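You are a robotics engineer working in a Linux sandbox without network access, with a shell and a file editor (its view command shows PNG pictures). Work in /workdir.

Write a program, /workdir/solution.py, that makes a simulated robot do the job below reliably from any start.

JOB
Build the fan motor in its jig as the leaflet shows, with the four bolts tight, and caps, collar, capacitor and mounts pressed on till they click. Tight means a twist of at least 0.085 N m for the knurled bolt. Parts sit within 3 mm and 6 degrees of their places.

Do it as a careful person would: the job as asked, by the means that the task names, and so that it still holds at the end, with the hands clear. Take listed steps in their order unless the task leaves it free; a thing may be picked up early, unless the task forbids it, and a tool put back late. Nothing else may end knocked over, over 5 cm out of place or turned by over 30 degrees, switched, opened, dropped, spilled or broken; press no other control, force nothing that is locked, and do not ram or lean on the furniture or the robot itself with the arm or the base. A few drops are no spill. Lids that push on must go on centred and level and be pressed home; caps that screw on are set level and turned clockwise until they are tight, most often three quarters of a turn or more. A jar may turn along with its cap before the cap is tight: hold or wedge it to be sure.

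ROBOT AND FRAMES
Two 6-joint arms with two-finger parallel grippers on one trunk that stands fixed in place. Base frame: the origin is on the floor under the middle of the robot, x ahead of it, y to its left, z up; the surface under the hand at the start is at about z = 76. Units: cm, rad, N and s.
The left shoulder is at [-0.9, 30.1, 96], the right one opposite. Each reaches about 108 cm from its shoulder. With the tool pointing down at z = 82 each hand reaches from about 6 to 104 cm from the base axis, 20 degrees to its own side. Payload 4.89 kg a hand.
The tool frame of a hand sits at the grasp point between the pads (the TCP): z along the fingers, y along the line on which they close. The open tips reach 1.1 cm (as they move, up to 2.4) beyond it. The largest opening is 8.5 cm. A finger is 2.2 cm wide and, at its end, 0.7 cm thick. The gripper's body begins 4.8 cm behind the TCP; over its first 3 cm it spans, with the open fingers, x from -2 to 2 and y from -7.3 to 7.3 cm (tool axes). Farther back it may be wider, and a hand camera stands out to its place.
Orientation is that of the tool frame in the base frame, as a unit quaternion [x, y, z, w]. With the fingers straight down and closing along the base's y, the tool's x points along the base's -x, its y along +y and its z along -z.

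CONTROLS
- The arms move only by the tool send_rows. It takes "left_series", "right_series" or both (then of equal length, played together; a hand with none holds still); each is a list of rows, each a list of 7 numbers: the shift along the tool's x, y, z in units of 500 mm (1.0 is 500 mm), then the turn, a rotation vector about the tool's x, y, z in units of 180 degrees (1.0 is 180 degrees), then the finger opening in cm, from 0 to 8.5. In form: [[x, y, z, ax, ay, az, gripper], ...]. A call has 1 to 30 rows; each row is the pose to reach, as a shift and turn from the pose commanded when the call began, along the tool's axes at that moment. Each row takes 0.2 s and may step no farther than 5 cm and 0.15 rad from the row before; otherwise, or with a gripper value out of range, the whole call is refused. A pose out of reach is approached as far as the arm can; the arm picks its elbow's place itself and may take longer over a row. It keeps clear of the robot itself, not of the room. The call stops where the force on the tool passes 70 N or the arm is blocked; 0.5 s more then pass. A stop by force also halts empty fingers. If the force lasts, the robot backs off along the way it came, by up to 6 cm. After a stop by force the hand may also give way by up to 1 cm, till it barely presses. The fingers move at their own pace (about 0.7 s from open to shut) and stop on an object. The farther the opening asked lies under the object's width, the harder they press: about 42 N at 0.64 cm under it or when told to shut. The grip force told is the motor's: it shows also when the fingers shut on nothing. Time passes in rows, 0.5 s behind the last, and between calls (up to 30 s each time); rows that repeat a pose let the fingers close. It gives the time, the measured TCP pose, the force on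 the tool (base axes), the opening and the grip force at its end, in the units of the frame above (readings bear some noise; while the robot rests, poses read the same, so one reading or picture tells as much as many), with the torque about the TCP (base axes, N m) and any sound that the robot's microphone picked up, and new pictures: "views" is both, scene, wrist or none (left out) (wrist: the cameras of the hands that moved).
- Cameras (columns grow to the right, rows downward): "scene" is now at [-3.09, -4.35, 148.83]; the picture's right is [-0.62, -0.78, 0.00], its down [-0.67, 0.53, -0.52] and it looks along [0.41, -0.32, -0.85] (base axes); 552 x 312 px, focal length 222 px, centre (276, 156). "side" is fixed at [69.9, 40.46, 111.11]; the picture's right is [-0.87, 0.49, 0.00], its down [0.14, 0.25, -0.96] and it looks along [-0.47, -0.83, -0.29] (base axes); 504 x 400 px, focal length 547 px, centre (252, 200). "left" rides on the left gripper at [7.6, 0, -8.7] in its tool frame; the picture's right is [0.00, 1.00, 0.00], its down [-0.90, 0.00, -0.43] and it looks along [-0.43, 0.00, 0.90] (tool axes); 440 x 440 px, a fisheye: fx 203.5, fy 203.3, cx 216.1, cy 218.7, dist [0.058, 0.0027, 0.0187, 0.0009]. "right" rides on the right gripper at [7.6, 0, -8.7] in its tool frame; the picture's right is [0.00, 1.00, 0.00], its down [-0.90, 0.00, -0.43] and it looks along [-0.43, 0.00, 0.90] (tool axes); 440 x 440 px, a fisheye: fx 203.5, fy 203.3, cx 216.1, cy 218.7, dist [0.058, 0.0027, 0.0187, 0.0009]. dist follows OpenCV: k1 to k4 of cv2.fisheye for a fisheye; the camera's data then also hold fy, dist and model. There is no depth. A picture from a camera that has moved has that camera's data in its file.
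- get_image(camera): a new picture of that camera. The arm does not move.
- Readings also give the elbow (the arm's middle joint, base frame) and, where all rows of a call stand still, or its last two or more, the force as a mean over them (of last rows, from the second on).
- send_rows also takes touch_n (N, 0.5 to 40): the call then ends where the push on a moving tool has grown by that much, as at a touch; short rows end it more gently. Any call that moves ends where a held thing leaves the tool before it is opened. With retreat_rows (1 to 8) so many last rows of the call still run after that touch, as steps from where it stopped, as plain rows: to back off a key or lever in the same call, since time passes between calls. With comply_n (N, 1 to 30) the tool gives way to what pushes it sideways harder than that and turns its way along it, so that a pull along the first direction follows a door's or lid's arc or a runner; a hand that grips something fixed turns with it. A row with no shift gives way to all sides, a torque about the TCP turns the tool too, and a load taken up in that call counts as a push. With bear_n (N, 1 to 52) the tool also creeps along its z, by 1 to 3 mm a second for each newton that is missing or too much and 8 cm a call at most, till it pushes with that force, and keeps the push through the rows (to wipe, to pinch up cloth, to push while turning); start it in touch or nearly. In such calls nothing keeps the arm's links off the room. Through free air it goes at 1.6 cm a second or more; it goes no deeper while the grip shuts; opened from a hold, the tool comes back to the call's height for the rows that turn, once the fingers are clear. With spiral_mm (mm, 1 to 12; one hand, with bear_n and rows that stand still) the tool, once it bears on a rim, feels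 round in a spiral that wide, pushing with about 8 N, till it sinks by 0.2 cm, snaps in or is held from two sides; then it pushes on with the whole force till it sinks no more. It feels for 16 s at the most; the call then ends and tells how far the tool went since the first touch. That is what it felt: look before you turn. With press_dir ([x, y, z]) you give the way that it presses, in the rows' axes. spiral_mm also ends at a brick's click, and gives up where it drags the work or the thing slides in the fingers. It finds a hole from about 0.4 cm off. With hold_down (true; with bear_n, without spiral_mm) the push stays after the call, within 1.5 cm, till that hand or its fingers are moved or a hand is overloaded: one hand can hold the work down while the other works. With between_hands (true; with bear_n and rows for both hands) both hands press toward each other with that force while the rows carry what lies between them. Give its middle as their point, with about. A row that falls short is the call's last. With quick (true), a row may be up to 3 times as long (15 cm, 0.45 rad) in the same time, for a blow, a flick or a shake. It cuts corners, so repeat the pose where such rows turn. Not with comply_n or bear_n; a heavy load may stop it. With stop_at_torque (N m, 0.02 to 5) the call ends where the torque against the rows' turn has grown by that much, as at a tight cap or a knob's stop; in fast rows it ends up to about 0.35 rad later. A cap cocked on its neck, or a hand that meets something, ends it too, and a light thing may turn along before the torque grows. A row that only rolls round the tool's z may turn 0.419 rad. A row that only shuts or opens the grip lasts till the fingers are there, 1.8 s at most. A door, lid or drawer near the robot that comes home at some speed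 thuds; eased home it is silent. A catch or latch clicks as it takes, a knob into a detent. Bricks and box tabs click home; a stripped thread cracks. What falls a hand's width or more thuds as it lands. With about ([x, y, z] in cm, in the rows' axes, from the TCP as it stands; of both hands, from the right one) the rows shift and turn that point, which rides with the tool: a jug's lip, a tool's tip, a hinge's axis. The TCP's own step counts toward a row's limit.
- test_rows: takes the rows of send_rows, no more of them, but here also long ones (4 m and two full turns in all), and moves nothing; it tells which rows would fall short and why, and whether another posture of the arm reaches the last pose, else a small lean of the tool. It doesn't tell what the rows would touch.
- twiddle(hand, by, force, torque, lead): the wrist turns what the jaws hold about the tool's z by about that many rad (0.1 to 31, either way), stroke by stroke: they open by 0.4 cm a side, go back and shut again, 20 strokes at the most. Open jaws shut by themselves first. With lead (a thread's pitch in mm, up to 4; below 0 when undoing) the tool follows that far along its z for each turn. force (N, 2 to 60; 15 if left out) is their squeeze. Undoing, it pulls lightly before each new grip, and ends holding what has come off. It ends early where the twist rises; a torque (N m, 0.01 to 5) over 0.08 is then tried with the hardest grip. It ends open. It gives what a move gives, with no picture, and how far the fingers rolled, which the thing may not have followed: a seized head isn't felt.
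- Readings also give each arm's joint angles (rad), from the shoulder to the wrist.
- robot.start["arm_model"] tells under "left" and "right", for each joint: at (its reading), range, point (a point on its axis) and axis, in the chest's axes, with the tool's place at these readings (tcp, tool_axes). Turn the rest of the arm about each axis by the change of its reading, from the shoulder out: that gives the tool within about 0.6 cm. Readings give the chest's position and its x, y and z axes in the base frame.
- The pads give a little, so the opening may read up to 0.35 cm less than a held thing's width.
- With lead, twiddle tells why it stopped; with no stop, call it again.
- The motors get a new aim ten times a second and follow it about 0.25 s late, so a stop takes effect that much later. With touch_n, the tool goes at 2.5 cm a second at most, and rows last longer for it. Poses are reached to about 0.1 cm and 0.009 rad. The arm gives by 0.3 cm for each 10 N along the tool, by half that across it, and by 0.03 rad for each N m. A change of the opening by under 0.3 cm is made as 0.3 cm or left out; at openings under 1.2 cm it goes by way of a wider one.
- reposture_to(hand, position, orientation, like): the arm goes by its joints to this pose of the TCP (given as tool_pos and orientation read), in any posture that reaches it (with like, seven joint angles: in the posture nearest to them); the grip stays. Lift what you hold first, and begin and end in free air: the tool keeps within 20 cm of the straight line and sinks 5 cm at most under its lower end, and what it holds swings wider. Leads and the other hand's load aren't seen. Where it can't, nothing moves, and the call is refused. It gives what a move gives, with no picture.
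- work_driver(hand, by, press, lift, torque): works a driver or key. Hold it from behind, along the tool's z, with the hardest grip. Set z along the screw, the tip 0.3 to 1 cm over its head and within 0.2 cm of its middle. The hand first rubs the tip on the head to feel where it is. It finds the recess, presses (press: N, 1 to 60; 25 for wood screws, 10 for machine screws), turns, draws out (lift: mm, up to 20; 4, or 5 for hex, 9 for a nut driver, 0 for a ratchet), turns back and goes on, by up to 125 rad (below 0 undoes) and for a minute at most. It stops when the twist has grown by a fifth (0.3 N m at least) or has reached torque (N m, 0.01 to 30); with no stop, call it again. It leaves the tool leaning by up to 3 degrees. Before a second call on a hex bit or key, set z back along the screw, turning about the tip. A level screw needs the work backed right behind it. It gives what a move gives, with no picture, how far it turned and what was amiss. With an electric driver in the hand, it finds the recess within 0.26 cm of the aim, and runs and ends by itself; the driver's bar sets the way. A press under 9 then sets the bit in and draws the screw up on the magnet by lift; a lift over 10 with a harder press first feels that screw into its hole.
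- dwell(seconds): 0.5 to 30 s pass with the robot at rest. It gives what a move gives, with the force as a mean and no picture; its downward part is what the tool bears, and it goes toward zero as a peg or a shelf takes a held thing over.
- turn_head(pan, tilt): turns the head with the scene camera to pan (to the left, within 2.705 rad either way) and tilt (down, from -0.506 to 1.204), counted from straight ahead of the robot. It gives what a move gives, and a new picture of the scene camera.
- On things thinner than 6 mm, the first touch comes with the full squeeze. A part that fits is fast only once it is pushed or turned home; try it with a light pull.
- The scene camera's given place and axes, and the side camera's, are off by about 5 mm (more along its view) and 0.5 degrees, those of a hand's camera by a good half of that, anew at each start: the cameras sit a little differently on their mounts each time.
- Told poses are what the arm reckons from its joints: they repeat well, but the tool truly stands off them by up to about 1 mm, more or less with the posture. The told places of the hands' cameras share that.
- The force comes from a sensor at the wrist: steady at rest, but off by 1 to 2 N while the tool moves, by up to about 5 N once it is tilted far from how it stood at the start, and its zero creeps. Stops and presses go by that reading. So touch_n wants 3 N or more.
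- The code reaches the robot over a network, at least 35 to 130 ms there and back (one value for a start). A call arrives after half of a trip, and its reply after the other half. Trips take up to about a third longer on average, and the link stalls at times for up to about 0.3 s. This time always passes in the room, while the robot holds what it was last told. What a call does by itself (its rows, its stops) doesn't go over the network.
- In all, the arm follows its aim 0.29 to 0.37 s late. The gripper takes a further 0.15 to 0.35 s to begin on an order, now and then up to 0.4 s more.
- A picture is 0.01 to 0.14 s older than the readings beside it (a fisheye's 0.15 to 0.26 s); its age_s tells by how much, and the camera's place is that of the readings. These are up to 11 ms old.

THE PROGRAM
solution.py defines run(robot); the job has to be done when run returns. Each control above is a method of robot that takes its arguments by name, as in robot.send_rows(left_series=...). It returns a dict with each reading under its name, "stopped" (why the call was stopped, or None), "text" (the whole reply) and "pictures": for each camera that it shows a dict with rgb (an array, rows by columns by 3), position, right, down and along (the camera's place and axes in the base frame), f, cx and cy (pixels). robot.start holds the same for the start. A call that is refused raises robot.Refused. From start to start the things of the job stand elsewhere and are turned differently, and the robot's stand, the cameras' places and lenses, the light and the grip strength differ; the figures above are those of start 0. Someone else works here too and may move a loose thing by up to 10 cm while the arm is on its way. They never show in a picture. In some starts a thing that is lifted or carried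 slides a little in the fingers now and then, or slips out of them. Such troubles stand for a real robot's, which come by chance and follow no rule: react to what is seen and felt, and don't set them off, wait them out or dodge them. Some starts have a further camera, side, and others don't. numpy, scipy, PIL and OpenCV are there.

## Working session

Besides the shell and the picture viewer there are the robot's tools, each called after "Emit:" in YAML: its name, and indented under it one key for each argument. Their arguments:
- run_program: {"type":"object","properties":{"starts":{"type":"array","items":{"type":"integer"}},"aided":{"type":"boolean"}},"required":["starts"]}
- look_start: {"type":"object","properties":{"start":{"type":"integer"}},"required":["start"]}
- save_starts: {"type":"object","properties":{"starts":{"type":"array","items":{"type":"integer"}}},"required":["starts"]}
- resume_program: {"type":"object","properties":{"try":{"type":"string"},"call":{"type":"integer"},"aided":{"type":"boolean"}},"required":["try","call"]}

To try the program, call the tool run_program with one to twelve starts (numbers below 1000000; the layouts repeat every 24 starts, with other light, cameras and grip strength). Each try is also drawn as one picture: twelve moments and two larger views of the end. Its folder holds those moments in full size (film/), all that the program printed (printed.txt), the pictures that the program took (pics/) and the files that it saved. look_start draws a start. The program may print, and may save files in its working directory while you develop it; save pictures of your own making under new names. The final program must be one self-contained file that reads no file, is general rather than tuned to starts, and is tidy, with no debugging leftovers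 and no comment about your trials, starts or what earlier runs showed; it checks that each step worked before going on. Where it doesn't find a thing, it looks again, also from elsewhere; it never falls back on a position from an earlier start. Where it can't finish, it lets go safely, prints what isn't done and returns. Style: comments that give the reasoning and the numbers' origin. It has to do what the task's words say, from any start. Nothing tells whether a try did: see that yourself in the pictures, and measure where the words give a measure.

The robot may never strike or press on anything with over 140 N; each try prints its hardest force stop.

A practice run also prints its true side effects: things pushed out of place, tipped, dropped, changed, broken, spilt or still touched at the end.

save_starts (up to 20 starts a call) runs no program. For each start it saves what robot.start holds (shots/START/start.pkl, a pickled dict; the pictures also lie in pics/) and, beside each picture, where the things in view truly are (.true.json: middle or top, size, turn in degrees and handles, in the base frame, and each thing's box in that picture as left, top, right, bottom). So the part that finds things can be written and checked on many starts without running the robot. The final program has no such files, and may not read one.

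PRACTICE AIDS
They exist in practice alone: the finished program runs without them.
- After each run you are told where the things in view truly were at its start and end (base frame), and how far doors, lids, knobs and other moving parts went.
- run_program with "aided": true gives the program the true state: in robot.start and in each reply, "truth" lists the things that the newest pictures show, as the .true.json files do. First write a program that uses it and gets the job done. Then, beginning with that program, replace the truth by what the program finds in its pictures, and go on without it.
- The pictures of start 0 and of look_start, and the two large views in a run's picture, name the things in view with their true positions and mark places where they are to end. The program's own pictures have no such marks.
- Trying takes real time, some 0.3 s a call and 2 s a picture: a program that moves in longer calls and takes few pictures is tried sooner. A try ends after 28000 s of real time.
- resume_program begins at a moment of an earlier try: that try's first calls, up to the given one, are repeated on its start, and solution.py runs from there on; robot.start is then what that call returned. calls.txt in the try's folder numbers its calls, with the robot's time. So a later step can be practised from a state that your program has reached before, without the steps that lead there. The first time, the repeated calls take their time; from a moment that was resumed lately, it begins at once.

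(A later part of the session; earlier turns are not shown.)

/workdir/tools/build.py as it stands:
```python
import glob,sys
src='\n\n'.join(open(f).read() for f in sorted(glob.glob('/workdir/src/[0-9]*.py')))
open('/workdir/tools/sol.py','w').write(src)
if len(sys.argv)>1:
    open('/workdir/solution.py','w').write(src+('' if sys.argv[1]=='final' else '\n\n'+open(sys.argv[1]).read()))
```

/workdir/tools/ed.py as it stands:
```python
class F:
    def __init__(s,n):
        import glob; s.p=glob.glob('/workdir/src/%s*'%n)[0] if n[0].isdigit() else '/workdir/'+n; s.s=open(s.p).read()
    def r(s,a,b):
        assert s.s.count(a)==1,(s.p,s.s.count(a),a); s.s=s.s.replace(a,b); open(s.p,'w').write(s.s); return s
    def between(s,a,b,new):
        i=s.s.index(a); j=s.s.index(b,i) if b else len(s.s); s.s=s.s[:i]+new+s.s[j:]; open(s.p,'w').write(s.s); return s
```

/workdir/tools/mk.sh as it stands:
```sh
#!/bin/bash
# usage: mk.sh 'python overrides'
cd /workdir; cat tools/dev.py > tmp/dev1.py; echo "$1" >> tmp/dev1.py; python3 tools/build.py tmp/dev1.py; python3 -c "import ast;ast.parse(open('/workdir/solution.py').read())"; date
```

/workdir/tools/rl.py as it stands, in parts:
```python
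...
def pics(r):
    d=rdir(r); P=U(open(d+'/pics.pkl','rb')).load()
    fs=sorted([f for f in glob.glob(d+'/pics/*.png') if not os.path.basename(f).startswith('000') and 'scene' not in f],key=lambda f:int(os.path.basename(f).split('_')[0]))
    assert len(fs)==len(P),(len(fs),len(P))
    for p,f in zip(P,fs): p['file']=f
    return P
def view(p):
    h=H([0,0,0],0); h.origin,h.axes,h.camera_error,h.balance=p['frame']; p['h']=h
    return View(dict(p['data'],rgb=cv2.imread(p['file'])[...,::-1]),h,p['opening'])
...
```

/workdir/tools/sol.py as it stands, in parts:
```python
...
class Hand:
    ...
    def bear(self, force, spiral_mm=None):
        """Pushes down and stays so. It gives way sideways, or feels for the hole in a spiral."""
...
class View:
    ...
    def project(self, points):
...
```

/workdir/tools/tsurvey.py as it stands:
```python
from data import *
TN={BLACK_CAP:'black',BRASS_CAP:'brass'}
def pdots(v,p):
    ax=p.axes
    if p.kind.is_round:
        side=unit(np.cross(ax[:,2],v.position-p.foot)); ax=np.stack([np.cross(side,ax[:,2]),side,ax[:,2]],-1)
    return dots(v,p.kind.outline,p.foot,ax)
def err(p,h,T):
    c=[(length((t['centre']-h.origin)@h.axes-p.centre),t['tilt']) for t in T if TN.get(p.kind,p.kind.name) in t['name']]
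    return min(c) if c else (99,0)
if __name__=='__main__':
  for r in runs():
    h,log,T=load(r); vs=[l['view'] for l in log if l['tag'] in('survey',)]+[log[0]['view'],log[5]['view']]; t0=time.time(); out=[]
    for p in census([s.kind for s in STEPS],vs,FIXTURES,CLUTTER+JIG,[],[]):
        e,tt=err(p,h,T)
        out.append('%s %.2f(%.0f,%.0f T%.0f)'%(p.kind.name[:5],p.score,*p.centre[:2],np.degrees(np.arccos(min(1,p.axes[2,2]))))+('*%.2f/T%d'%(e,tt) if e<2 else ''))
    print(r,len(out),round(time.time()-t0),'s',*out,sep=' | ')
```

```bash
cd /workdir; for d in runs/041*; do echo $(basename $d) $(grep -E "REFIT" $d/log.txt | awk '{print $1,$4,$5,$6,$8";"}') tight $(grep " tight " $d/log.txt | awk '{print $4}') snaps $(awk '$3=="STEP"{s=$4} /heard:.*(snap|click)/{printf s" "}' $d/log.txt); done; tools/C 041_start225 128 156 130;  tools/C 041_start225 270 297 130; tools/C 041_start234 268 300 130
```

```text
041_start218 tight 0.140 0.150 0.150 0.130 snaps 2 14 15 16 17 18
041_start220 tight 0.145 0.130 0.125 0.140 snaps 2 14 15 16 17 18
041_start221 231 True [-0.026, 0.015, 0.0008; tight 0.125 0.125 0.160 0.130 snaps 2 14 15 16 17 18
041_start222 576 True [0.009, 0.02, -0.0005; tight 0.165 0.140 0.155 0.150 snaps 2 14 15 16 17 18
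041_start224 tight 0.135 0.130 0.140 0.145 snaps 2 14 15 16 17 18
041_start225 154 True [-0.16, 0.102, 0.0043; 296 True [-0.002, 0.093, 0.0011; tight 0.145 0.130 0.145 0.130 snaps 2 14 15 16 17 18
041_start226 tight 0.140 0.150 0.140 0.140 snaps 2 14 15 16 17 18
041_start229 tight 0.135 0.135 0.130 0.130 snaps 2 14 15 16 17 18
041_start231 tight 0.140 0.155 0.155 0.130 snaps 2 14 15 16 17 18
041_start234 299 True [0.024, -0.158, 0.0017; tight 0.160 0.145 0.135 0.135 snaps 2 14 15 16 17 18
041_start237 tight 0.150 0.160 0.140 0.135 snaps 2 14 15 16 17 18
041_start238 tight 0.130 0.135 0.125 0.135 snaps 2 14 15 16 17 18
129 w 6.19 38.3 miss [0.01 0. 0.06]
132 touch True foot [0.09 0.05 4.17] [-0.35 -0.07 -4.9 ] 6.19
133 bear (10, 0) [0.04 0.04 4.7 ] [-0.69 0.13 4.31] 6.19
135 touch True foot [ 0.03 -0.03 4.18] [-0.71 1.27 -0.7 ] 6.19
136 send_rows {'bear_n': 10, 'spiral_mm': 3} the left tool went since the first touch: [-0.19, -0.08, -0.05]
136 bear (10, 3) [-0.17 0.12 4.64] [-0.2 -0.31 1.95] 6.19
138 touch True foot [-0.18 0.1 4.09] [ 1.7 0.43 -2.6 ] 6.19
154 REFIT True [-0.16, 0.102, -0.0] 0.0043
154 PRINT The board has shifted by 0.2 cm.
156 touch True tips [ 0.02 -0.04 6.9 ] [-0.57 1.13 0.9 ] 3.95
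271 w 6.19 35.9 miss [-0.04 0. -0.01]
275 touch True foot [ 0.03 -0.07 6.22] [-0.78 0.78 0.5 ] 6.19
276 bear (10, 0) [ 0.28 -0.05 7.3 ] [-0.4 1.72 7.83] 6.19
278 touch True foot [ 0.03 -0.05 6.11] [-0.92 1.06 1.2 ] 6.19
279 send_rows {'bear_n': 10, 'spiral_mm': 3} the left tool went since the first touch: [-0.38, -0.05, -0.08]
279 bear (10, 3) [-0.03 0.16 7.22] [-0.86 0.99 6.34] 6.19
281 touch True foot [-0.31 0.18 6.04] [-0.64 -0.07 -0.2 ] 6.19
296 REFIT True [-0.002, 0.093, -0.0] 0.0011
296 PRINT The board has shifted by 0.1 cm.
274 w 3.35 33.6 miss [0.02 0. 0.04]
277 touch True foot [ 1.55 25.06 3.18] [-0.21 -0.78 -0.5 ] 3.35
278 bear (10, 0) [ 1.47 24.66 7.27] [-1.51 -0.3 6.75] 3.35
280 touch True foot [ 1.49 24.98 3.15] [-0.71 -0.42 -3.2 ] 3.35
281 send_rows {'bear_n': 10, 'spiral_mm': 3} the left tool went since the first touch: [0.12, -0.16, -0.06]
281 bear (10, 3) [ 1.34 24.33 4.27] [-1.28 0.39 2.69] 3.31
283 touch True foot [ 1.41 24.67 0.17] [-3.88 2.91 -1.6 ] 3.31
299 REFIT True [0.024, -0.158, -0.0] 0.0017
299 PRINT The board has shifted by 0.2 cm.
```

```bash
cd /workdir && tools/S 16 041_start222 . 150 | grep -v STOCK
```

```text
== 041_start222
531 1257  exam capacitor [-6.82  1.11  1.2 ] T90 s1.15 
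531 1257  pick right c4.7 L53/38 op1.0 held [2.34 0.   2.75] to [-14.8  -3.    0. ] T0
536 1272    touch True tips [-7.07 -0.4   2.55] [-1.84 -0.72  1.3 ] 3.36
537 1273 PRINT Trying again: the fingers met something on their way to the capacitor.
544 1289  exam capacitor [-6.81  1.13  1.2 ] T90 s1.26 
544 1289  pick right c5.0 L53/38 op1.0 held [2.04 0.   2.75] to [-14.8  -3.    0. ] T0
548 1299    touch True tips [-7.01 -0.2   2.55] [-2.05 -0.79  1.6 ] 3.44
549 1300 PRINT Trying again: the fingers met something on their way to the capacitor.
556 1317  exam capacitor [-6.82  1.12  1.2 ] T90 s1.14 
556 1317  pick right c5.2 L53/38 op1.0 held [2.04 0.   2.6 ] to [-14.8  -3.    0. ] T0
561 1332    touch True tips [-7.02 -0.1   2.58] [-2.26 -0.72  1.2 ] 3.36
562 1333 PRINT Trying again: the fingers met something on their way to the capacitor.
576 1362 REFIT True [0.009, 0.02, -0.0] -0.0005
596 1392  exam capacitor [-6.82  1.15  1.2 ] T90 s1.10 
596 1392  pick right c4.9 L40/53 op1.0 held [-2.18  0.    1.82] to [-14.8  -3.    0. ] T0
602 1405    w 2.4 36.2 miss [-0.    0.    0.03]
605 1413    touch False foot [-14.81  -2.98  -0.06] [-1.77  0.49  3.2 ] 2.4
614 1426  exam capacitor [-14.74  -2.93   2.2 ] T0 s0.96 
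614 1426  pick right c0.2 L0/0 op1.0 held [0.3  0.   1.55] to [5.8 0.  2. ] T0
620 1439    w 2.4 33.3 miss [-0.04  0.    0.03]
623 1453    touch True foot [ 5.85 -0.05  2.82] [ 0.99 -0.28 -1.  ] 2.4
627 1459    touch True tips [5.82 0.04 7.19] [0.35 0.21 0.2 ] 0.0
628 1461    bear (20,) [5.83 0.07 6.74] [-0.77  0.6  15.22] 0.0
629 1464     send_rows {'bear_n': 20, 'comply_n': 1} heard: snap
629 1464    bear (20,) [5.83 0.07 6.37] [ 0.55  0.17 17.47] 0.0
```

```bash
cd /workdir && cat > tmp/e3.py <<'E'
from ed import F
f=F('80')
f.r('''                self.jolted |= attempt > 0
                hand.bear(10, spiral_mm=(0, 3, 4, 4)[attempt])
''','''                # A square part that is just between its guides drags the board round the spiral.
                self.jolted |= attempt > 0
                hand.bear(10, spiral_mm=(0, 3 if kind.is_round else 2, 4, 4)[attempt])
''')
E
./py tmp/e3.py && python3 tools/build.py && rm -rf tmp/src_v4 && cp -r src tmp/src_v4 && tools/mk.sh '_MAXFAIL=99; _INHAND=False'
```

```text
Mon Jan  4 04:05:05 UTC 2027
```

Emit:
run_program:
  starts: [240,241,243,247,251,252,254,256,257,259,260,263]

```text
start 240: the program ran to its end; ended at 1353 s after 623 calls; force stops 0; side effects: none; picture: runs/042_start240/film.png
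truly, at the start (base frame, cm): sleeve bearing middle [24.9, -24.0, 76.7], turned 131.0 degrees; felt ring middle [36.0, -25.5, 78.3], turned -90.0 degrees; stator middle [48.5, -4.5, 77.7], turned 5.0 degrees; rotor middle [49.0, -22.9, 83.5], turned -90.0 degrees; nylon spacer middle [36.6, -15.3, 77.7], turned -151.0 degrees; fibre washer middle [32.5, -32.5, 78.1], turned -90.0 degrees; front bracket middle [51.1, -49.8, 78.7], turned -158.0 degrees; sleeve bearing middle [27.1, -11.9, 77.9], turned -159.0 degrees; felt ring middle [36.0, -19.5, 78.3], turned -90.0 degrees; black bearing cap middle [37.3, -31.0, 77.7], turned -162.0 degrees; knurled bolt middle [36.2, -63.5, 80.3], turned -90.0 degrees; knurled bolt middle [40.7, -63.5, 80.3], turned -90.0 degrees; knurled bolt middle [45.2, -63.5, 80.3], turned -90.0 degrees; knurled bolt middle [49.7, -63.5, 80.3], turned -90.0 degrees; brass bearing cap middle [27.4, -50.5, 77.7], turned -109.0 degrees; shaft collar middle [43.2, -25.0, 77.6], turned -137.0 degrees
truly, at the end (base frame, cm): sleeve bearing middle [44.5, -37.9, 79.9], turned 101.0 degrees; felt ring middle [44.5, -38.0, 80.1], turned -153.0 degrees; stator middle [44.5, -38.0, 82.4], turned 0.0 degrees; rotor middle [44.5, -38.0, 83.9], turned -91.0 degrees; nylon spacer middle [44.4, -38.0, 84.2], turned 134.0 degrees; fibre washer middle [44.4, -38.0, 84.8], turned -75.0 degrees; front bracket middle [44.5, -38.0, 84.4], turned -90.0 degrees; sleeve bearing middle [44.5, -38.0, 86.1], turned 95.0 degrees; felt ring middle [44.4, -38.0, 86.3], turned -118.0 degrees; black bearing cap middle [44.5, -38.0, 80.3], turned -161.0 degrees; knurled bolt middle [46.9, -40.4, 83.8], turned -125.0 degrees; knurled bolt middle [46.9, -35.5, 83.8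], turned -72.0 degrees; knurled bolt middle [42.0, -40.4, 83.8], turned -106.0 degrees; knurled bolt middle [42.0, -35.5, 83.8], turned -173.0 degrees; brass bearing cap middle [44.5, -38.0, 86.5], turned -79.0 degrees; shaft collar middle [44.5, -38.0, 87.5], turned -166.0 degrees
83 Trying again: the fingers shut to 2.24 cm on the black cap.
87 Trying again: the black cap is no longer where it was seen.
623 The fan motor is built.

start 241: the program ran to its end; ended at 1471 s after 656 calls; force stops 0; side effects: none; picture: runs/042_start241/film.png
truly, at the start (base frame, cm): sleeve bearing middle [57.3, 4.9, 77.9], turned 46.0 degrees; felt ring middle [50.6, 7.4, 78.3], turned -45.0 degrees; stator middle [41.8, 30.3, 77.7], turned 85.0 degrees; rotor middle [53.0, 29.7, 83.5], turned -75.0 degrees; nylon spacer middle [42.1, 10.7, 77.7], turned 140.0 degrees; fibre washer middle [53.0, 0.0, 78.1], turned -45.0 degrees; front bracket middle [85.5, -1.8, 78.1], turned -99.0 degrees; sleeve bearing middle [45.0, -0.6, 77.9], turned 78.0 degrees; felt ring middle [46.3, 11.7, 78.3], turned -45.0 degrees; black bearing cap middle [56.4, -9.5, 77.7], turned 131.0 degrees; knurled bolt middle [77.6, -19.3, 80.3], turned -45.0 degrees; knurled bolt middle [80.8, -16.1, 80.3], turned -45.0 degrees; knurled bolt middle [84.0, -12.9, 80.3], turned -45.0 degrees; knurled bolt middle [87.2, -9.7, 80.3], turned -45.0 degrees; brass bearing cap middle [61.1, -17.9, 77.5], turned -52.0 degrees; shaft collar middle [76.0, -9.0, 77.6], turned -177.0 degrees
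truly, at the end (base frame, cm): sleeve bearing middle [65.4, 4.7, 79.9], turned -14.0 degrees; felt ring middle [65.4, 4.7, 80.1], turned -78.0 degrees; stator middle [65.4, 4.7, 82.4], turned 45.0 degrees; rotor middle [65.4, 4.7, 83.9], turned -75.0 degrees; nylon spacer middle [65.4, 4.6, 84.2], turned 170.0 degrees; fibre washer middle [65.5, 4.6, 84.8], turned -60.0 degrees; front bracket middle [65.4, 4.7, 84.4], turned -46.0 degrees; sleeve bearing middle [65.4, 4.6, 86.1], turned 33.0 degrees; felt ring middle [65.5, 4.6, 86.3], turned -47.0 degrees; black bearing cap middle [65.4, 4.6, 80.3], turned 84.0 degrees; knurled bolt middle [68.9, 4.6, 83.8], turned 9.0 degrees; knurled bolt middle [65.4, 8.1, 83.8], turned 5.0 degrees; knurled bolt middle [65.4, 1.2, 83.8], turned -69.0 degrees; knurled bolt middle [61.9, 4.6, 83.8], turned -124.0 degrees; brass bearing cap middle [65.4, 4.7, 86.5], turned -105.0 degrees; shaft collar middle [65.4, 4.7, 87.5], turned -146.0 degrees
99 Trying again: the black cap has moved.
103 Trying again: the black cap is no longer where it was seen.
301 Trying again: the sleeve bearing is loose or too high (3.42 cm).
656 The fan motor is built.

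start 243: the program ran to its end; ended at 864 s after 342 calls; force stops 0; side effects: none; picture: runs/042_start243/film.png
truly, at the start (base frame, cm): sleeve bearing middle [58.1, 11.3, 77.9], turned 148.0 degrees; felt ring middle [50.6, 14.5, 78.3], turned -45.0 degrees; stator middle [59.4, 23.2, 78.9], turned 55.0 degrees; rotor middle [50.9, 34.5, 83.5], turned 70.0 degrees; nylon spacer middle [56.6, -1.8, 77.7], turned -92.0 degrees; fibre washer middle [53.0, 7.1, 78.1], turned -45.0 degrees; front bracket middle [77.7, 6.0, 78.7], turned 23.0 degrees; sleeve bearing middle [45.5, 26.2, 77.9], turned 108.0 degrees; felt ring middle [46.3, 18.7, 78.3], turned -45.0 degrees; black bearing cap middle [34.9, 24.3, 77.1], turned 130.0 degrees; knurled bolt middle [77.6, -12.2, 80.3], turned -45.0 degrees; knurled bolt middle [80.8, -9.0, 80.3], turned -45.0 degrees; knurled bolt middle [84.0, -5.8, 80.3], turned -45.0 degrees; knurled bolt middle [87.2, -2.7, 80.3], turned -45.0 degrees; brass bearing cap middle [46.7, 7.8, 77.7], turned 160.0 degrees; shaft collar middle [71.5, -19.3, 77.6], turned -88.0 degrees
truly, at the end (base frame, cm): sleeve bearing middle [65.5, 11.7, 79.9], turned -134.0 degrees; felt ring middle [65.5, 11.7, 80.1], turned -71.0 degrees; stator middle [65.5, 11.6, 82.4], turned 45.0 degrees; rotor middle [66.7, 10.8, 84.5], turned 54.0 degrees; nylon spacer middle [56.6, -1.8, 77.7], turned -92.0 degrees; fibre washer middle [53.0, 7.1, 78.1], turned -45.0 degrees; front bracket middle [77.7, 6.0, 78.7], turned 23.0 degrees; sleeve bearing middle [45.5, 26.2, 77.9], turned 108.0 degrees; felt ring middle [46.3, 18.7, 78.3], turned -45.0 degrees; black bearing cap middle [65.5, 11.7, 80.3], turned -72.0 degrees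; knurled bolt middle [77.6, -12.2, 80.3], turned -45.0 degrees; knurled bolt middle [80.8, -9.0, 80.3], turned -45.0 degrees; knurled bolt middle [84.0, -5.8, 80.3], turned -45.0 degrees; knurled bolt middle [87.2, -2.6, 80.3], turned -45.0 degrees; brass bearing cap middle [46.7, 7.9, 77.7], turned 160.0 degrees; shaft collar middle [71.5, -19.3, 77.6], turned -88.0 degrees
165 Trying again: stopped in row 9 (right hand): the held thing left the tool; the commanded pose is now the measured one.
198 Trying again: the rotor is not to be seen.
231 Trying again: the rotor is not to be seen.
267 Trying again: the rotor is not to be seen.
303 Trying again: the rotor is not to be seen.
340 Stopped: the rotor is not to be seen.
342 Not fitted: rotor, nylon spacer, fibre washer, front bracket, sleeve bearing, bolt, bolt, bolt, bolt, felt ring, brass cap, collar, capacitor, rubber mount, rubber mount.

start 247: the program ran to its end; ended at 1507 s after 676 calls; force stops 0; side effects: none; picture: runs/042_start247/film.png
truly, at the start (base frame, cm): sleeve bearing middle [53.4, 2.9, 77.9], turned 81.0 degrees; felt ring middle [54.1, -3.2, 78.3], turned -45.0 degrees; stator middle [60.1, 5.7, 78.9], turned -45.0 degrees; rotor middle [56.2, 14.1, 83.5], turned 31.0 degrees; nylon spacer middle [62.0, -18.2, 77.7], turned 26.0 degrees; fibre washer middle [56.6, -10.6, 78.1], turned -45.0 degrees; front bracket middle [84.3, -13.6, 78.7], turned -25.0 degrees; sleeve bearing middle [43.6, 0.6, 77.9], turned 130.0 degrees; felt ring middle [49.9, 1.1, 78.3], turned -45.0 degrees; black bearing cap middle [52.0, -8.1, 77.7], turned 55.0 degrees; knurled bolt middle [81.1, -29.9, 80.3], turned -45.0 degrees; knurled bolt middle [84.3, -26.7, 80.3], turned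 -45.0 degrees; knurled bolt middle [87.5, -23.5, 80.3], turned -45.0 degrees; knurled bolt middle [90.7, -20.3, 80.3], turned -45.0 degrees; brass bearing cap middle [67.4, -17.3, 77.7], turned -42.0 degrees; shaft collar middle [61.0, -10.1, 77.6], turned 120.0 degrees
truly, at the end (base frame, cm): sleeve bearing middle [69.0, -6.0, 79.9], turned 146.0 degrees; felt ring middle [69.0, -6.0, 80.1], turned -73.0 degrees; stator middle [69.0, -6.0, 82.4], turned -45.0 degrees; rotor middle [69.0, -6.0, 83.9], turned 31.0 degrees; nylon spacer middle [68.9, -6.0, 84.2], turned 41.0 degrees; fibre washer middle [69.0, -5.9, 84.8], turned -61.0 degrees; front bracket middle [69.0, -5.9, 84.4], turned 45.0 degrees; sleeve bearing middle [69.0, -5.9, 86.1], turned 85.0 degrees; felt ring middle [69.0, -5.9, 86.3], turned -17.0 degrees; black bearing cap middle [68.9, -6.0, 80.3], turned 85.0 degrees; knurled bolt middle [72.4, -6.0, 83.8], turned -99.0 degrees; knurled bolt middle [69.0, -2.5, 83.8], turned -5.0 degrees; knurled bolt middle [68.9, -9.5, 83.8], turned -51.0 degrees; knurled bolt middle [65.5, -6.0, 83.8], turned -125.0 degrees; brass bearing cap middle [69.0, -5.9, 86.5], turned -42.0 degrees; shaft collar middle [69.0, -6.0, 87.5], turned 89.0 degrees
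60 Trying again: the fingers shut to 0.48 cm on the sleeve bearing.
64 Trying again: the sleeve bearing is no longer where it was seen.
637 Trying again: the rubber mount does not go down to its place.
676 The fan motor is built.

start 251: the program ran to its end; ended at 1355 s after 593 calls; force stops 0; side effects: none; picture: runs/042_start251/film.png
truly, at the start (base frame, cm): sleeve bearing middle [59.3, 12.8, 77.9], turned 168.0 degrees; felt ring middle [64.7, 0.4, 78.3], turned -45.0 degrees; stator middle [62.2, 24.8, 78.3], turned -54.0 degrees; rotor middle [85.1, 7.0, 82.3], turned -39.0 degrees; nylon spacer middle [66.7, 9.4, 77.7], turned -80.0 degrees; fibre washer middle [67.2, -7.1, 78.1], turned -45.0 degrees; front bracket middle [95.2, -13.9, 78.7], turned -145.0 degrees; sleeve bearing middle [55.1, 15.5, 76.7], turned 151.0 degrees; felt ring middle [60.5, 4.6, 78.3], turned -45.0 degrees; black bearing cap middle [53.8, -1.2, 77.7], turned 81.0 degrees; knurled bolt middle [91.7, -26.3, 80.3], turned -45.0 degrees; knurled bolt middle [94.9, -23.2, 80.3], turned -45.0 degrees; knurled bolt middle [98.1, -20.0, 80.3], turned -45.0 degrees; knurled bolt middle [101.3, -16.8, 80.3], turned -45.0 degrees; brass bearing cap middle [68.7, -15.6, 77.7], turned 15.0 degrees; shaft collar middle [90.7, -19.7, 77.6], turned -135.0 degrees
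truly, at the end (base frame, cm): sleeve bearing middle [79.6, -2.5, 79.9], turned 137.0 degrees; felt ring middle [79.6, -2.5, 80.1], turned -69.0 degrees; stator middle [79.6, -2.5, 82.4], turned -136.0 degrees; rotor middle [79.6, -2.5, 83.9], turned 37.0 degrees; nylon spacer middle [79.6, -2.5, 84.2], turned -82.0 degrees; fibre washer middle [79.6, -2.5, 84.8], turned -32.0 degrees; front bracket middle [79.6, -2.5, 84.4], turned -46.0 degrees; sleeve bearing middle [79.6, -2.5, 86.1], turned 136.0 degrees; felt ring middle [79.6, -2.5, 86.3], turned -16.0 degrees; black bearing cap middle [79.6, -2.5, 80.3], turned 95.0 degrees; knurled bolt middle [83.0, -2.5, 83.8], turned 28.0 degrees; knurled bolt middle [79.6, 1.0, 83.8], turned -43.0 degrees; knurled bolt middle [79.5, -5.9, 83.8], turned 24.0 degrees; knurled bolt middle [76.1, -2.4, 83.8], turned -57.0 degrees; brass bearing cap middle [79.6, -2.5, 86.5], turned 29.0 degrees; shaft collar middle [79.6, -2.5, 87.5], turned -90.0 degrees
593 The fan motor is built.

start 252: the program ran to its end; ended at 1509 s after 625 calls; force stops 0; side effects: none; picture: runs/042_start252/film.png
truly, at the start (base frame, cm): sleeve bearing middle [69.2, 12.6, 77.9], turned -140.0 degrees; felt ring middle [61.2, 11.0, 78.3], turned -45.0 degrees; stator middle [60.1, 35.0, 78.5], turned 145.0 degrees; rotor middle [68.4, 28.5, 83.5], turned -164.0 degrees; nylon spacer middle [62.4, 14.8, 77.7], turned -20.0 degrees; fibre washer middle [63.6, 3.5, 78.1], turned -45.0 degrees; front bracket middle [88.4, 0.0, 78.7], turned -45.0 degrees; sleeve bearing middle [60.3, 22.8, 77.9], turned -11.0 degrees; felt ring middle [56.9, 15.2, 78.3], turned -45.0 degrees; black bearing cap middle [52.7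, 25.4, 77.7], turned 155.0 degrees; knurled bolt middle [88.2, -15.7, 80.3], turned -45.0 degrees; knurled bolt middle [91.4, -12.6, 80.3], turned -45.0 degrees; knurled bolt middle [94.6, -9.4, 80.3], turned -45.0 degrees; knurled bolt middle [97.8, -6.2, 80.3], turned -45.0 degrees; brass bearing cap middle [77.9, -6.4, 77.7], turned 0.0 degrees; shaft collar middle [66.6, 16.8, 77.6], turned -43.0 degrees
truly, at the end (base frame, cm): sleeve bearing middle [76.1, 8.1, 79.9], turned -57.0 degrees; felt ring middle [76.0, 8.1, 80.1], turned -74.0 degrees; stator middle [76.1, 8.1, 82.4], turned 135.0 degrees; rotor middle [76.1, 8.1, 83.9], turned -165.0 degrees; nylon spacer middle [76.1, 8.1, 84.2], turned -5.0 degrees; fibre washer middle [76.1, 8.1, 84.8], turned -60.0 degrees; front bracket middle [76.1, 8.1, 84.4], turned -135.0 degrees; sleeve bearing middle [76.1, 8.1, 86.1], turned -64.0 degrees; felt ring middle [76.1, 8.1, 86.3], turned -74.0 degrees; black bearing cap middle [76.1, 8.1, 80.3], turned 110.0 degrees; knurled bolt middle [79.5, 8.1, 83.8], turned -43.0 degrees; knurled bolt middle [76.1, 11.6, 83.8], turned -92.0 degrees; knurled bolt middle [76.0, 4.6, 83.8], turned 14.0 degrees; knurled bolt middle [72.6, 8.1, 83.8], turned -50.0 degrees; brass bearing cap middle [76.1, 8.1, 86.5], turned -31.0 degrees; shaft collar middle [76.1, 8.1, 87.5], turned -58.0 degrees
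54 Trying again: the sleeve bearing is no longer where it was seen.
625 The fan motor is built.

start 254: the program ran to its end; ended at 1467 s after 583 calls; force stops 0; side effects: none; picture: runs/042_start254/film.png
truly, at the start (base frame, cm): sleeve bearing middle [69.3, -7.1, 77.9], turned -39.0 degrees; felt ring middle [76.0, 14.5, 78.3], turned -90.0 degrees; stator middle [93.2, 25.9, 78.9], turned 91.0 degrees; rotor middle [87.0, 31.7, 82.3], turned 85.0 degrees; nylon spacer middle [67.6, 26.1, 77.7], turned -110.0 degrees; front bracket middle [91.8, -11.9, 78.7], turned -92.0 degrees; sleeve bearing middle [69.3, 8.9, 77.9], turned 149.0 degrees; felt ring middle [76.0, 20.5, 78.3], turned -90.0 degrees; black bearing cap middle [73.6, 29.2, 77.7], turned -13.0 degrees; knurled bolt middle [76.2, -23.5, 80.3], turned -90.0 degrees; knurled bolt middle [80.7, -23.5, 80.3], turned -90.0 degrees; knurled bolt middle [85.2, -23.5, 80.3], turned -90.0 degrees; knurled bolt middle [89.7, -23.5, 80.3], turned -90.0 degrees; brass bearing cap middle [68.5, 15.7, 77.7], turned 31.0 degrees; shaft collar middle [80.5, -17.0, 77.6], turned -15.0 degrees; round capacitor middle [66.9, 1.1, 78.4], turned 2.0 degrees
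truly, at the end (base frame, cm): stator middle [84.5, 2.0, 82.4], turned 90.0 degrees; rotor middle [84.5, 2.0, 83.9], turned 11.0 degrees; front bracket middle [84.4, 2.0, 84.4], turned 180.0 degrees; sleeve bearing middle [84.5, 2.0, 79.9], turned 163.0 degrees; felt ring middle [84.5, 2.0, 86.3], turned -119.0 degrees; black bearing cap middle [84.5, 2.0, 80.3], turned -165.0 degrees; knurled bolt middle [86.9, -0.5, 83.8], turned -88.0 degrees; knurled bolt middle [86.9, 4.4, 83.8], turned 146.0 degrees; knurled bolt middle [82.0, -0.4, 83.8], turned -117.0 degrees; brass bearing cap middle [84.4, 2.0, 86.5], turned 31.0 degrees; shaft collar middle [84.5, 2.0, 87.5], turned -15.0 degrees; round capacitor middle [90.1, 2.0, 81.5], turned 101.0 degrees; rubber mount middle [84.4, -3.4, 79.9], turned 55.0 degrees; rubber mount middle [84.5, 7.4, 79.9], turned 16.0 degrees
99 Trying again: the black cap has moved.
103 Trying again: the black cap is no longer where it was seen.
583 The fan motor is built.

start 256: the program ran to its end; ended at 1302 s after 551 calls; force stops 0; side effects: none; picture: runs/042_start256/film.png
truly, at the start (base frame, cm): sleeve bearing middle [40.8, 25.5, 76.7], turned -12.0 degrees; felt ring middle [54.1, 11.0, 78.3], turned -45.0 degrees; stator middle [64.8, 23.1, 78.9], turned 162.0 degrees; rotor middle [59.4, 29.3, 83.5], turned 41.0 degrees; nylon spacer middle [52.3, -0.1, 77.7], turned 125.0 degrees; fibre washer middle [56.6, 3.5, 78.1], turned -45.0 degrees; front bracket middle [83.0, 2.7, 78.7], turned 91.0 degrees; sleeve bearing middle [70.6, -0.4, 77.9], turned -60.0 degrees; felt ring middle [49.9, 15.2, 78.3], turned -45.0 degrees; black bearing cap middle [44.6, 7.3, 77.7], turned -77.0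 degrees; knurled bolt middle [81.1, -15.7, 80.3], turned -45.0 degrees; knurled bolt middle [84.3, -12.6, 80.3], turned -45.0 degrees; knurled bolt middle [87.5, -9.4, 80.3], turned -45.0 degrees; knurled bolt middle [90.7, -6.2, 80.3], turned -45.0 degrees; brass bearing cap middle [75.3, -19.7, 77.7], turned -10.0 degrees; shaft collar middle [57.9, -3.7, 77.6], turned -81.0 degrees
truly, at the end (base frame, cm): sleeve bearing middle [68.9, 8.1, 86.1], turned 22.0 degrees; felt ring middle [68.9, 8.1, 80.1], turned -70.0 degrees; stator middle [68.9, 8.1, 82.4], turned -135.0 degrees; rotor middle [68.9, 8.1, 83.9], turned 40.0 degrees; nylon spacer middle [69.0, 8.2, 84.2], turned 141.0 degrees; fibre washer middle [69.0, 8.1, 84.8], turned -41.0 degrees; front bracket middle [68.9, 8.1, 84.4], turned 135.0 degrees; sleeve bearing middle [69.0, 8.1, 79.9], turned -61.0 degrees; felt ring middle [68.9, 8.1, 86.3], turned -34.0 degrees; black bearing cap middle [68.9, 8.1, 80.3], turned -62.0 degrees; knurled bolt middle [72.4, 8.1, 83.8], turned -81.0 degrees; knurled bolt middle [68.9, 11.6, 83.8], turned -75.0 degrees; knurled bolt middle [68.9, 4.7, 83.8], turned -52.0 degrees; knurled bolt middle [65.5, 8.2, 83.8], turned 123.0 degrees; brass bearing cap middle [68.9, 8.1, 86.5], turned -10.0 degrees; shaft collar middle [68.9, 8.1, 87.5], turned -81.0 degrees
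551 The fan motor is built.

start 257: the program ran to its end; ended at 1723 s after 707 calls; force stops 0; side effects: none; picture: runs/042_start257/film.png
truly, at the start (base frame, cm): sleeve bearing middle [41.2, 24.4, 76.7], turned 45.0 degrees; felt ring middle [61.2, 18.0, 78.3], turned -45.0 degrees; stator middle [70.7, 32.1, 78.9], turned 39.0 degrees; rotor middle [55.0, 41.2, 82.3], turned 59.0 degrees; nylon spacer middle [67.5, 21.4, 77.7], turned 172.0 degrees; fibre washer middle [63.6, 10.6, 78.1], turned -45.0 degrees; front bracket middle [90.2, 4.9, 78.7], turned -85.0 degrees; sleeve bearing middle [61.9, 30.1, 77.9], turned -165.0 degrees; felt ring middle [56.9, 22.3, 78.3], turned -45.0 degrees; black bearing cap middle [51.7, 17.2, 77.7], turned 98.0 degrees; knurled bolt middle [88.2, -8.7, 80.3], turned -45.0 degrees; knurled bolt middle [91.4, -5.5, 80.3], turned -45.0 degrees; knurled bolt middle [94.6, -2.3, 80.3], turned -45.0 degrees; knurled bolt middle [97.8, 0.9, 80.3], turned -45.0 degrees; brass bearing cap middle [84.5, -2.3, 77.7], turned 166.0 degrees; shaft collar middle [85.5, -13.1, 77.6], turned 32.0 degrees
truly, at the end (base frame, cm): sleeve bearing middle [76.1, 15.1, 86.1], turned -73.0 degrees; felt ring middle [76.1, 15.2, 80.1], turned -24.0 degrees; stator middle [76.0, 15.1, 82.4], turned 45.0 degrees; rotor middle [76.1, 15.1, 83.9], turned 58.0 degrees; nylon spacer middle [76.1, 15.2, 84.2], turned -159.0 degrees; fibre washer middle [76.1, 15.2, 84.8], turned -46.0 degrees; front bracket middle [76.0, 15.1, 84.4], turned -46.0 degrees; sleeve bearing middle [76.0, 15.2, 79.9], turned 177.0 degrees; felt ring middle [76.0, 15.1, 86.3], turned -72.0 degrees; black bearing cap middle [76.0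, 15.2, 80.3], turned 178.0 degrees; knurled bolt middle [79.5, 15.1, 83.8], turned -11.0 degrees; knurled bolt middle [76.0, 18.6, 83.8], turned -79.0 degrees; knurled bolt middle [76.0, 11.7, 83.8], turned -98.0 degrees; knurled bolt middle [72.5, 15.2, 83.8], turned -66.0 degrees; brass bearing cap middle [76.0, 15.1, 86.5], turned 156.0 degrees; shaft collar middle [76.1, 15.1, 87.5], turned 47.0 degrees
121 Trying again: the black cap has moved.
125 Trying again: the black cap is no longer where it was seen.
279 Trying again: stopped in row 12 (left hand): the held thing left the tool; the commanded pose is now the measured one.
627 Trying again: stopped in row 4 (left hand): the held thing left the tool; the commanded pose is now the measured one.
707 The fan motor is built.

start 259: the program ran to its end; ended at 1314 s after 555 calls; force stops 1, the hardest at 70 N; side effects: none; picture: runs/042_start259/film.png
truly, at the start (base frame, cm): sleeve bearing middle [59.0, -10.3, 77.9], turned 103.0 degrees; felt ring middle [50.6, 7.4, 78.3], turned -45.0 degrees; stator middle [59.8, 23.5, 78.9], turned -61.0 degrees; rotor middle [51.6, 30.7, 83.5], turned -104.0 degrees; nylon spacer middle [44.1, 7.4, 77.7], turned -44.0 degrees; fibre washer middle [53.0, 0.0, 78.1], turned -45.0 degrees; front bracket middle [76.2, -0.4, 78.7], turned -42.0 degrees; sleeve bearing middle [54.8, 4.2, 77.9], turned 19.0 degrees; felt ring middle [46.3, 11.7, 78.3], turned -45.0 degrees; black bearing cap middle [53.5, 14.9, 77.7], turned -169.0 degrees; knurled bolt middle [77.6, -19.3, 80.3], turned -45.0 degrees; knurled bolt middle [80.8, -16.1, 80.3], turned -45.0 degrees; knurled bolt middle [84.0, -12.9, 80.3], turned -45.0 degrees; knurled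 bolt middle [87.2, -9.7, 80.3], turned -45.0 degrees; brass bearing cap middle [68.7, -8.1, 77.7], turned -9.0 degrees; shaft collar middle [60.2, -1.1, 77.6], turned -59.0 degrees
truly, at the end (base frame, cm): sleeve bearing middle [65.4, 4.7, 86.1], turned 126.0 degrees; felt ring middle [65.4, 4.6, 80.1], turned -72.0 degrees; stator middle [65.4, 4.6, 82.4], turned -45.0 degrees; rotor middle [65.4, 4.6, 83.9], turned -134.0 degrees; nylon spacer middle [65.5, 4.6, 84.2], turned -89.0 degrees; fibre washer middle [65.5, 4.7, 84.8], turned -30.0 degrees; front bracket middle [65.4, 4.6, 84.4], turned 45.0 degrees; sleeve bearing middle [65.5, 4.6, 79.9], turned 20.0 degrees; felt ring middle [65.4, 4.6, 86.3], turned -27.0 degrees; black bearing cap middle [65.4, 4.6, 80.3], turned -169.0 degrees; knurled bolt middle [68.9, 4.6, 83.8], turned 33.0 degrees; knurled bolt middle [65.4, 8.0, 83.8], turned -26.0 degrees; knurled bolt middle [65.4, 1.1, 83.8], turned -54.0 degrees; knurled bolt middle [62.0, 4.6, 83.8], turned -122.0 degrees; brass bearing cap middle [65.4, 4.6, 86.5], turned -9.0 degrees; shaft collar middle [65.4, 4.6, 87.5], turned 151.0 degrees
452 Trying again: the capacitor is no longer where it was seen.
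555 The fan motor is built.

start 260: the program ran to its end; ended at 1867 s after 758 calls; force stops 0; side effects: none; picture: runs/042_start260/film.png
truly, at the start (base frame, cm): sleeve bearing middle [58.9, 16.2, 77.9], turned -21.0 degrees; felt ring middle [64.7, 7.4, 78.3], turned -45.0 degrees; stator middle [61.1, 31.2, 77.9], turned -83.0 degrees; rotor middle [76.2, 22.1, 82.3], turned -62.0 degrees; nylon spacer middle [54.9, 15.4, 77.7], turned 73.0 degrees; fibre washer middle [67.2, 0.0, 78.1], turned -45.0 degrees; front bracket middle [97.1, -1.1, 78.2], turned 129.0 degrees; sleeve bearing middle [59.3, 20.5, 77.9], turned 159.0 degrees; felt ring middle [60.5, 11.7, 78.3], turned -45.0 degrees; black bearing cap middle [52.9, 4.3, 77.4], turned 125.0 degrees; knurled bolt middle [91.7, -19.3, 80.3], turned -45.0 degrees; knurled bolt middle [94.9, -16.1, 80.3], turned -45.0 degrees; knurled bolt middle [98.1, -12.9, 80.3], turned -45.0 degrees; knurled bolt middle [101.3, -9.7, 80.3], turned -45.0 degrees; brass bearing cap middle [70.8, 6.3, 77.7], turned 13.0 degrees; shaft collar middle [81.5, -3.0, 77.6], turned 178.0 degrees
truly, at the end (base frame, cm): sleeve bearing middle [79.5, 4.6, 79.9], turned -36.0 degrees; felt ring middle [79.5, 4.5, 80.1], turned -19.0 degrees; stator middle [79.5, 4.6, 82.4], turned -136.0 degrees; rotor middle [79.5, 4.5, 83.9], turned 11.0 degrees; nylon spacer middle [79.5, 4.5, 84.2], turned 43.0 degrees; fibre washer middle [79.5, 4.5, 84.8], turned -44.0 degrees; front bracket middle [79.5, 4.6, 84.4], turned 134.0 degrees; sleeve bearing middle [79.5, 4.5, 86.1], turned 130.0 degrees; felt ring middle [79.5, 4.5, 86.3], turned -79.0 degrees; black bearing cap middle [79.5, 4.6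, 80.3], turned 139.0 degrees; knurled bolt middle [83.0, 4.6, 83.8], turned -44.0 degrees; knurled bolt middle [79.5, 8.1, 83.8], turned 12.0 degrees; knurled bolt middle [79.5, 1.1, 83.8], turned 23.0 degrees; knurled bolt middle [76.1, 4.6, 83.8], turned -49.0 degrees; brass bearing cap middle [79.5, 4.6, 86.5], turned -77.0 degrees; shaft collar middle [79.5, 4.5, 87.5], turned -47.0 degrees
209 Trying again: the rotor does not go down to its place.
225 Trying again: the rotor is no longer where it was seen.
758 The fan motor is built.

start 263: the program ran to its end; ended at 1414 s after 595 calls; force stops 0; side effects: none; picture: runs/042_start263/film.png
truly, at the start (base frame, cm): sleeve bearing middle [54.4, 23.7, 77.9], turned 45.0 degrees; felt ring middle [54.1, 11.0, 78.3], turned -45.0 degrees; stator middle [50.8, 36.7, 77.7], turned -30.0 degrees; rotor middle [69.6, 35.2, 77.7], turned -43.0 degrees; nylon spacer middle [58.5, -0.7, 77.7], turned 4.0 degrees; fibre washer middle [56.6, 3.5, 78.1], turned -45.0 degrees; front bracket middle [83.7, 1.5, 78.7], turned 34.0 degrees; sleeve bearing middle [51.8, 20.1, 77.9], turned -136.0 degrees; felt ring middle [49.9, 15.2, 78.3], turned -45.0 degrees; black bearing cap middle [41.6, 23.7, 77.2], turned -2.0 degrees; knurled bolt middle [81.1, -15.7, 80.3], turned -45.0 degrees; knurled bolt middle [84.3, -12.6, 80.3], turned -45.0 degrees; knurled bolt middle [87.5, -9.4, 80.3], turned -45.0 degrees; knurled bolt middle [90.7, -6.2, 80.3], turned -45.0 degrees; brass bearing cap middle [69.5, -6.0, 77.7], turned -128.0 degrees; shaft collar middle [77.0, -19.4, 77.6], turned 165.0 degrees
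truly, at the end (base frame, cm): sleeve bearing middle [69.0, 8.2, 86.1], turned 15.0 degrees; felt ring middle [68.9, 8.1, 80.1], turned -25.0 degrees; stator middle [69.0, 8.1, 82.4], turned 44.0 degrees; rotor middle [68.9, 8.2, 83.9], turned -51.0 degrees; nylon spacer middle [69.0, 8.2, 84.2], turned 26.0 degrees; fibre washer middle [69.0, 8.2, 84.8], turned -30.0 degrees; front bracket middle [68.9, 8.2, 84.4], turned 45.0 degrees; sleeve bearing middle [68.9, 8.2, 79.9], turned -121.0 degrees; felt ring middle [69.0, 8.2, 86.3], turned -30.0 degrees; black bearing cap middle [68.9, 8.1, 80.3], turned -37.0 degrees; knurled bolt middle [72.4, 8.1, 83.8], turned 39.0 degrees; knurled bolt middle [69.0, 11.6, 83.8], turned -30.0 degrees; knurled bolt middle [68.9, 4.7, 83.8], turned -50.0 degrees; knurled bolt middle [65.5, 8.2, 83.8], turned 119.0 degrees; brass bearing cap middle [68.9, 8.2, 86.5], turned -127.0 degrees; shaft collar middle [68.9, 8.2, 87.5], turned -146.0 degrees
195 Trying again: the nylon spacer is no longer where it was seen.
595 The fan motor is built.
```

```bash
cd /workdir; for d in runs/042*; do echo $(basename $d) $(grep -E "REFIT" $d/log.txt | awk '{print $1,$4,$5,$6,$8";"}') tight $(grep " tight " $d/log.txt | awk '{print $4}') snaps $(awk '$3=="STEP"{s=$4} /heard:.*(snap|click)/{printf s" "}' $d/log.txt); done; tools/S 4 042_start243 . 150 | grep -v STOCK; grep -B3 -A2 "70 N" runs/042_start259/log.txt | head -8 | cut -c1-330; cat > tmp/q5.py <<'E'
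from rl import *
P=pics('042_start243'); ims=[]
for p in P:
    if 165<p['n']<200:
        v=view(p); c=v.project(np.array([[0.3,-1.5,6.]]))[0]
        im=cv2.imread(p['file']); im=cv2.getRectSubPix(im,(130,130),tuple(map(float,c))); ims.append(cv2.resize(im,(260,260)))
ims=ims[:4]+ims[-4:]
cv2.imwrite('tmp/m.png',np.vstack([np.hstack(ims[:4]),np.hstack(ims[4:])]))
E
./py tmp/q5.py
```

```text
042_start240 tight 0.140 0.145 0.130 0.140 snaps 2 14 15 16 17 18
042_start241 tight 0.125 0.130 0.170 0.125 snaps 2 14 15 16 17 18
042_start243 tight snaps 2
042_start247 650 True [0.01, -0.008, -0.0011; tight 0.130 0.150 0.165 0.135 snaps 2 14 15 16 17 18
042_start251 tight 0.130 0.155 0.180 0.170 snaps 2 14 15 16 17 18
042_start252 tight 0.145 0.125 0.140 0.150 snaps 2 14 15 16 17 18
042_start254 tight 0.140 0.140 0.145 0.140 snaps 2 14 15 16 17 18
042_start256 tight 0.130 0.135 0.130 0.130 snaps 2 14 15 16 17 18
042_start257 90 True [0.055, -0.013, 0.0002; tight 0.125 0.140 0.155 0.155 snaps 2 14 15 16 17 18
042_start259 tight 0.125 0.145 0.145 0.150 snaps 2 14 15 16 17 18
042_start260 223 True [-0.018, -0.025, 0.0009; tight 0.145 0.130 0.150 0.145 snaps 2 14 15 16 17 18
042_start263 tight 0.130 0.135 0.135 0.155 snaps 2 14 15 16 17 18
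== 042_start243
156 328  exam rotor [ 5.84 26.43  6.35] T0 s0.97 
156 328  pick right c0.0 L0/0 op1.0 held [0.   0.   9.79] to [0.  0.  0.4] T0
162 340    w 0.76 37.6 miss [ 0.04  0.   -0.  ]
164 346     send_rows {} stopped in row 9 (right hand): the held thing left the tool; the commanded pose is now the measured one
165 347 PRINT Trying again: stopped in row 9 (right hand): the held thing left the tool; the commanded pose is now the measured one.
198 408 PRINT Trying again: the rotor is not to be seen.
231 504 PRINT Trying again: the rotor is not to be seen.
249 577  exam nylon spacer [-15.66  -3.34   0.5 ] T0 s1.12 
267 611 PRINT Trying again: the rotor is not to be seen.
285 680  exam nylon spacer [-15.64  -3.37   0.5 ] T0 s1.05 
303 713 PRINT Trying again: the rotor is not to be seen.
321 786  exam nylon spacer [-15.66  -3.37   0.5 ] T0 s1.03 
340 826 PRINT Stopped: the rotor is not to be seen.
340 826 Traceback (most recent call last): |   File "solution.py", line 2077, in run |     stage() |     ~~~~~^^ |   File "solution.py", line 2061, in
342 864 PRINT Not fitted: rotor, nylon spacer, fibre washer, front bracket, sleeve bearing, bolt, bolt, bolt, bolt, felt ring, brass cap, collar, capa
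342 864 END real 1514 cpu 417
504 1210    touch True tips [ 5.76 -0.01  7.21] [ 0.78 -0.36  0.  ] 0.0
505 1213    bear (20,) [ 5.8  -0.03  6.79] [-0.46  0.16 14.97] 0.0
506 1215    bear (20,) [ 5.73 -0.04  6.76] [ 0.47 -0.02 19.66] 0.0
507 1216     send_rows {'bear_n': 30, 'comply_n': 1} heard: snap stops so far: 1, the hardest at 70 N stopped in row 3 (right hand): the force on the tool passed its limit at 70 N (the readings are from after the stop); the commanded pose is now the measured one
507 1216    bear (30,) [ 5.72 -0.04  6.4 ] [-0.43  0.21 22.73] 0.0
508 1217     send_rows {} stops so far: 1, the hardest at 70 N
509 1218     send_rows {} stops so far: 1, the hardest at 70 N
509 1218 STEP 17 rubber mount real 3151 cpu 57
```

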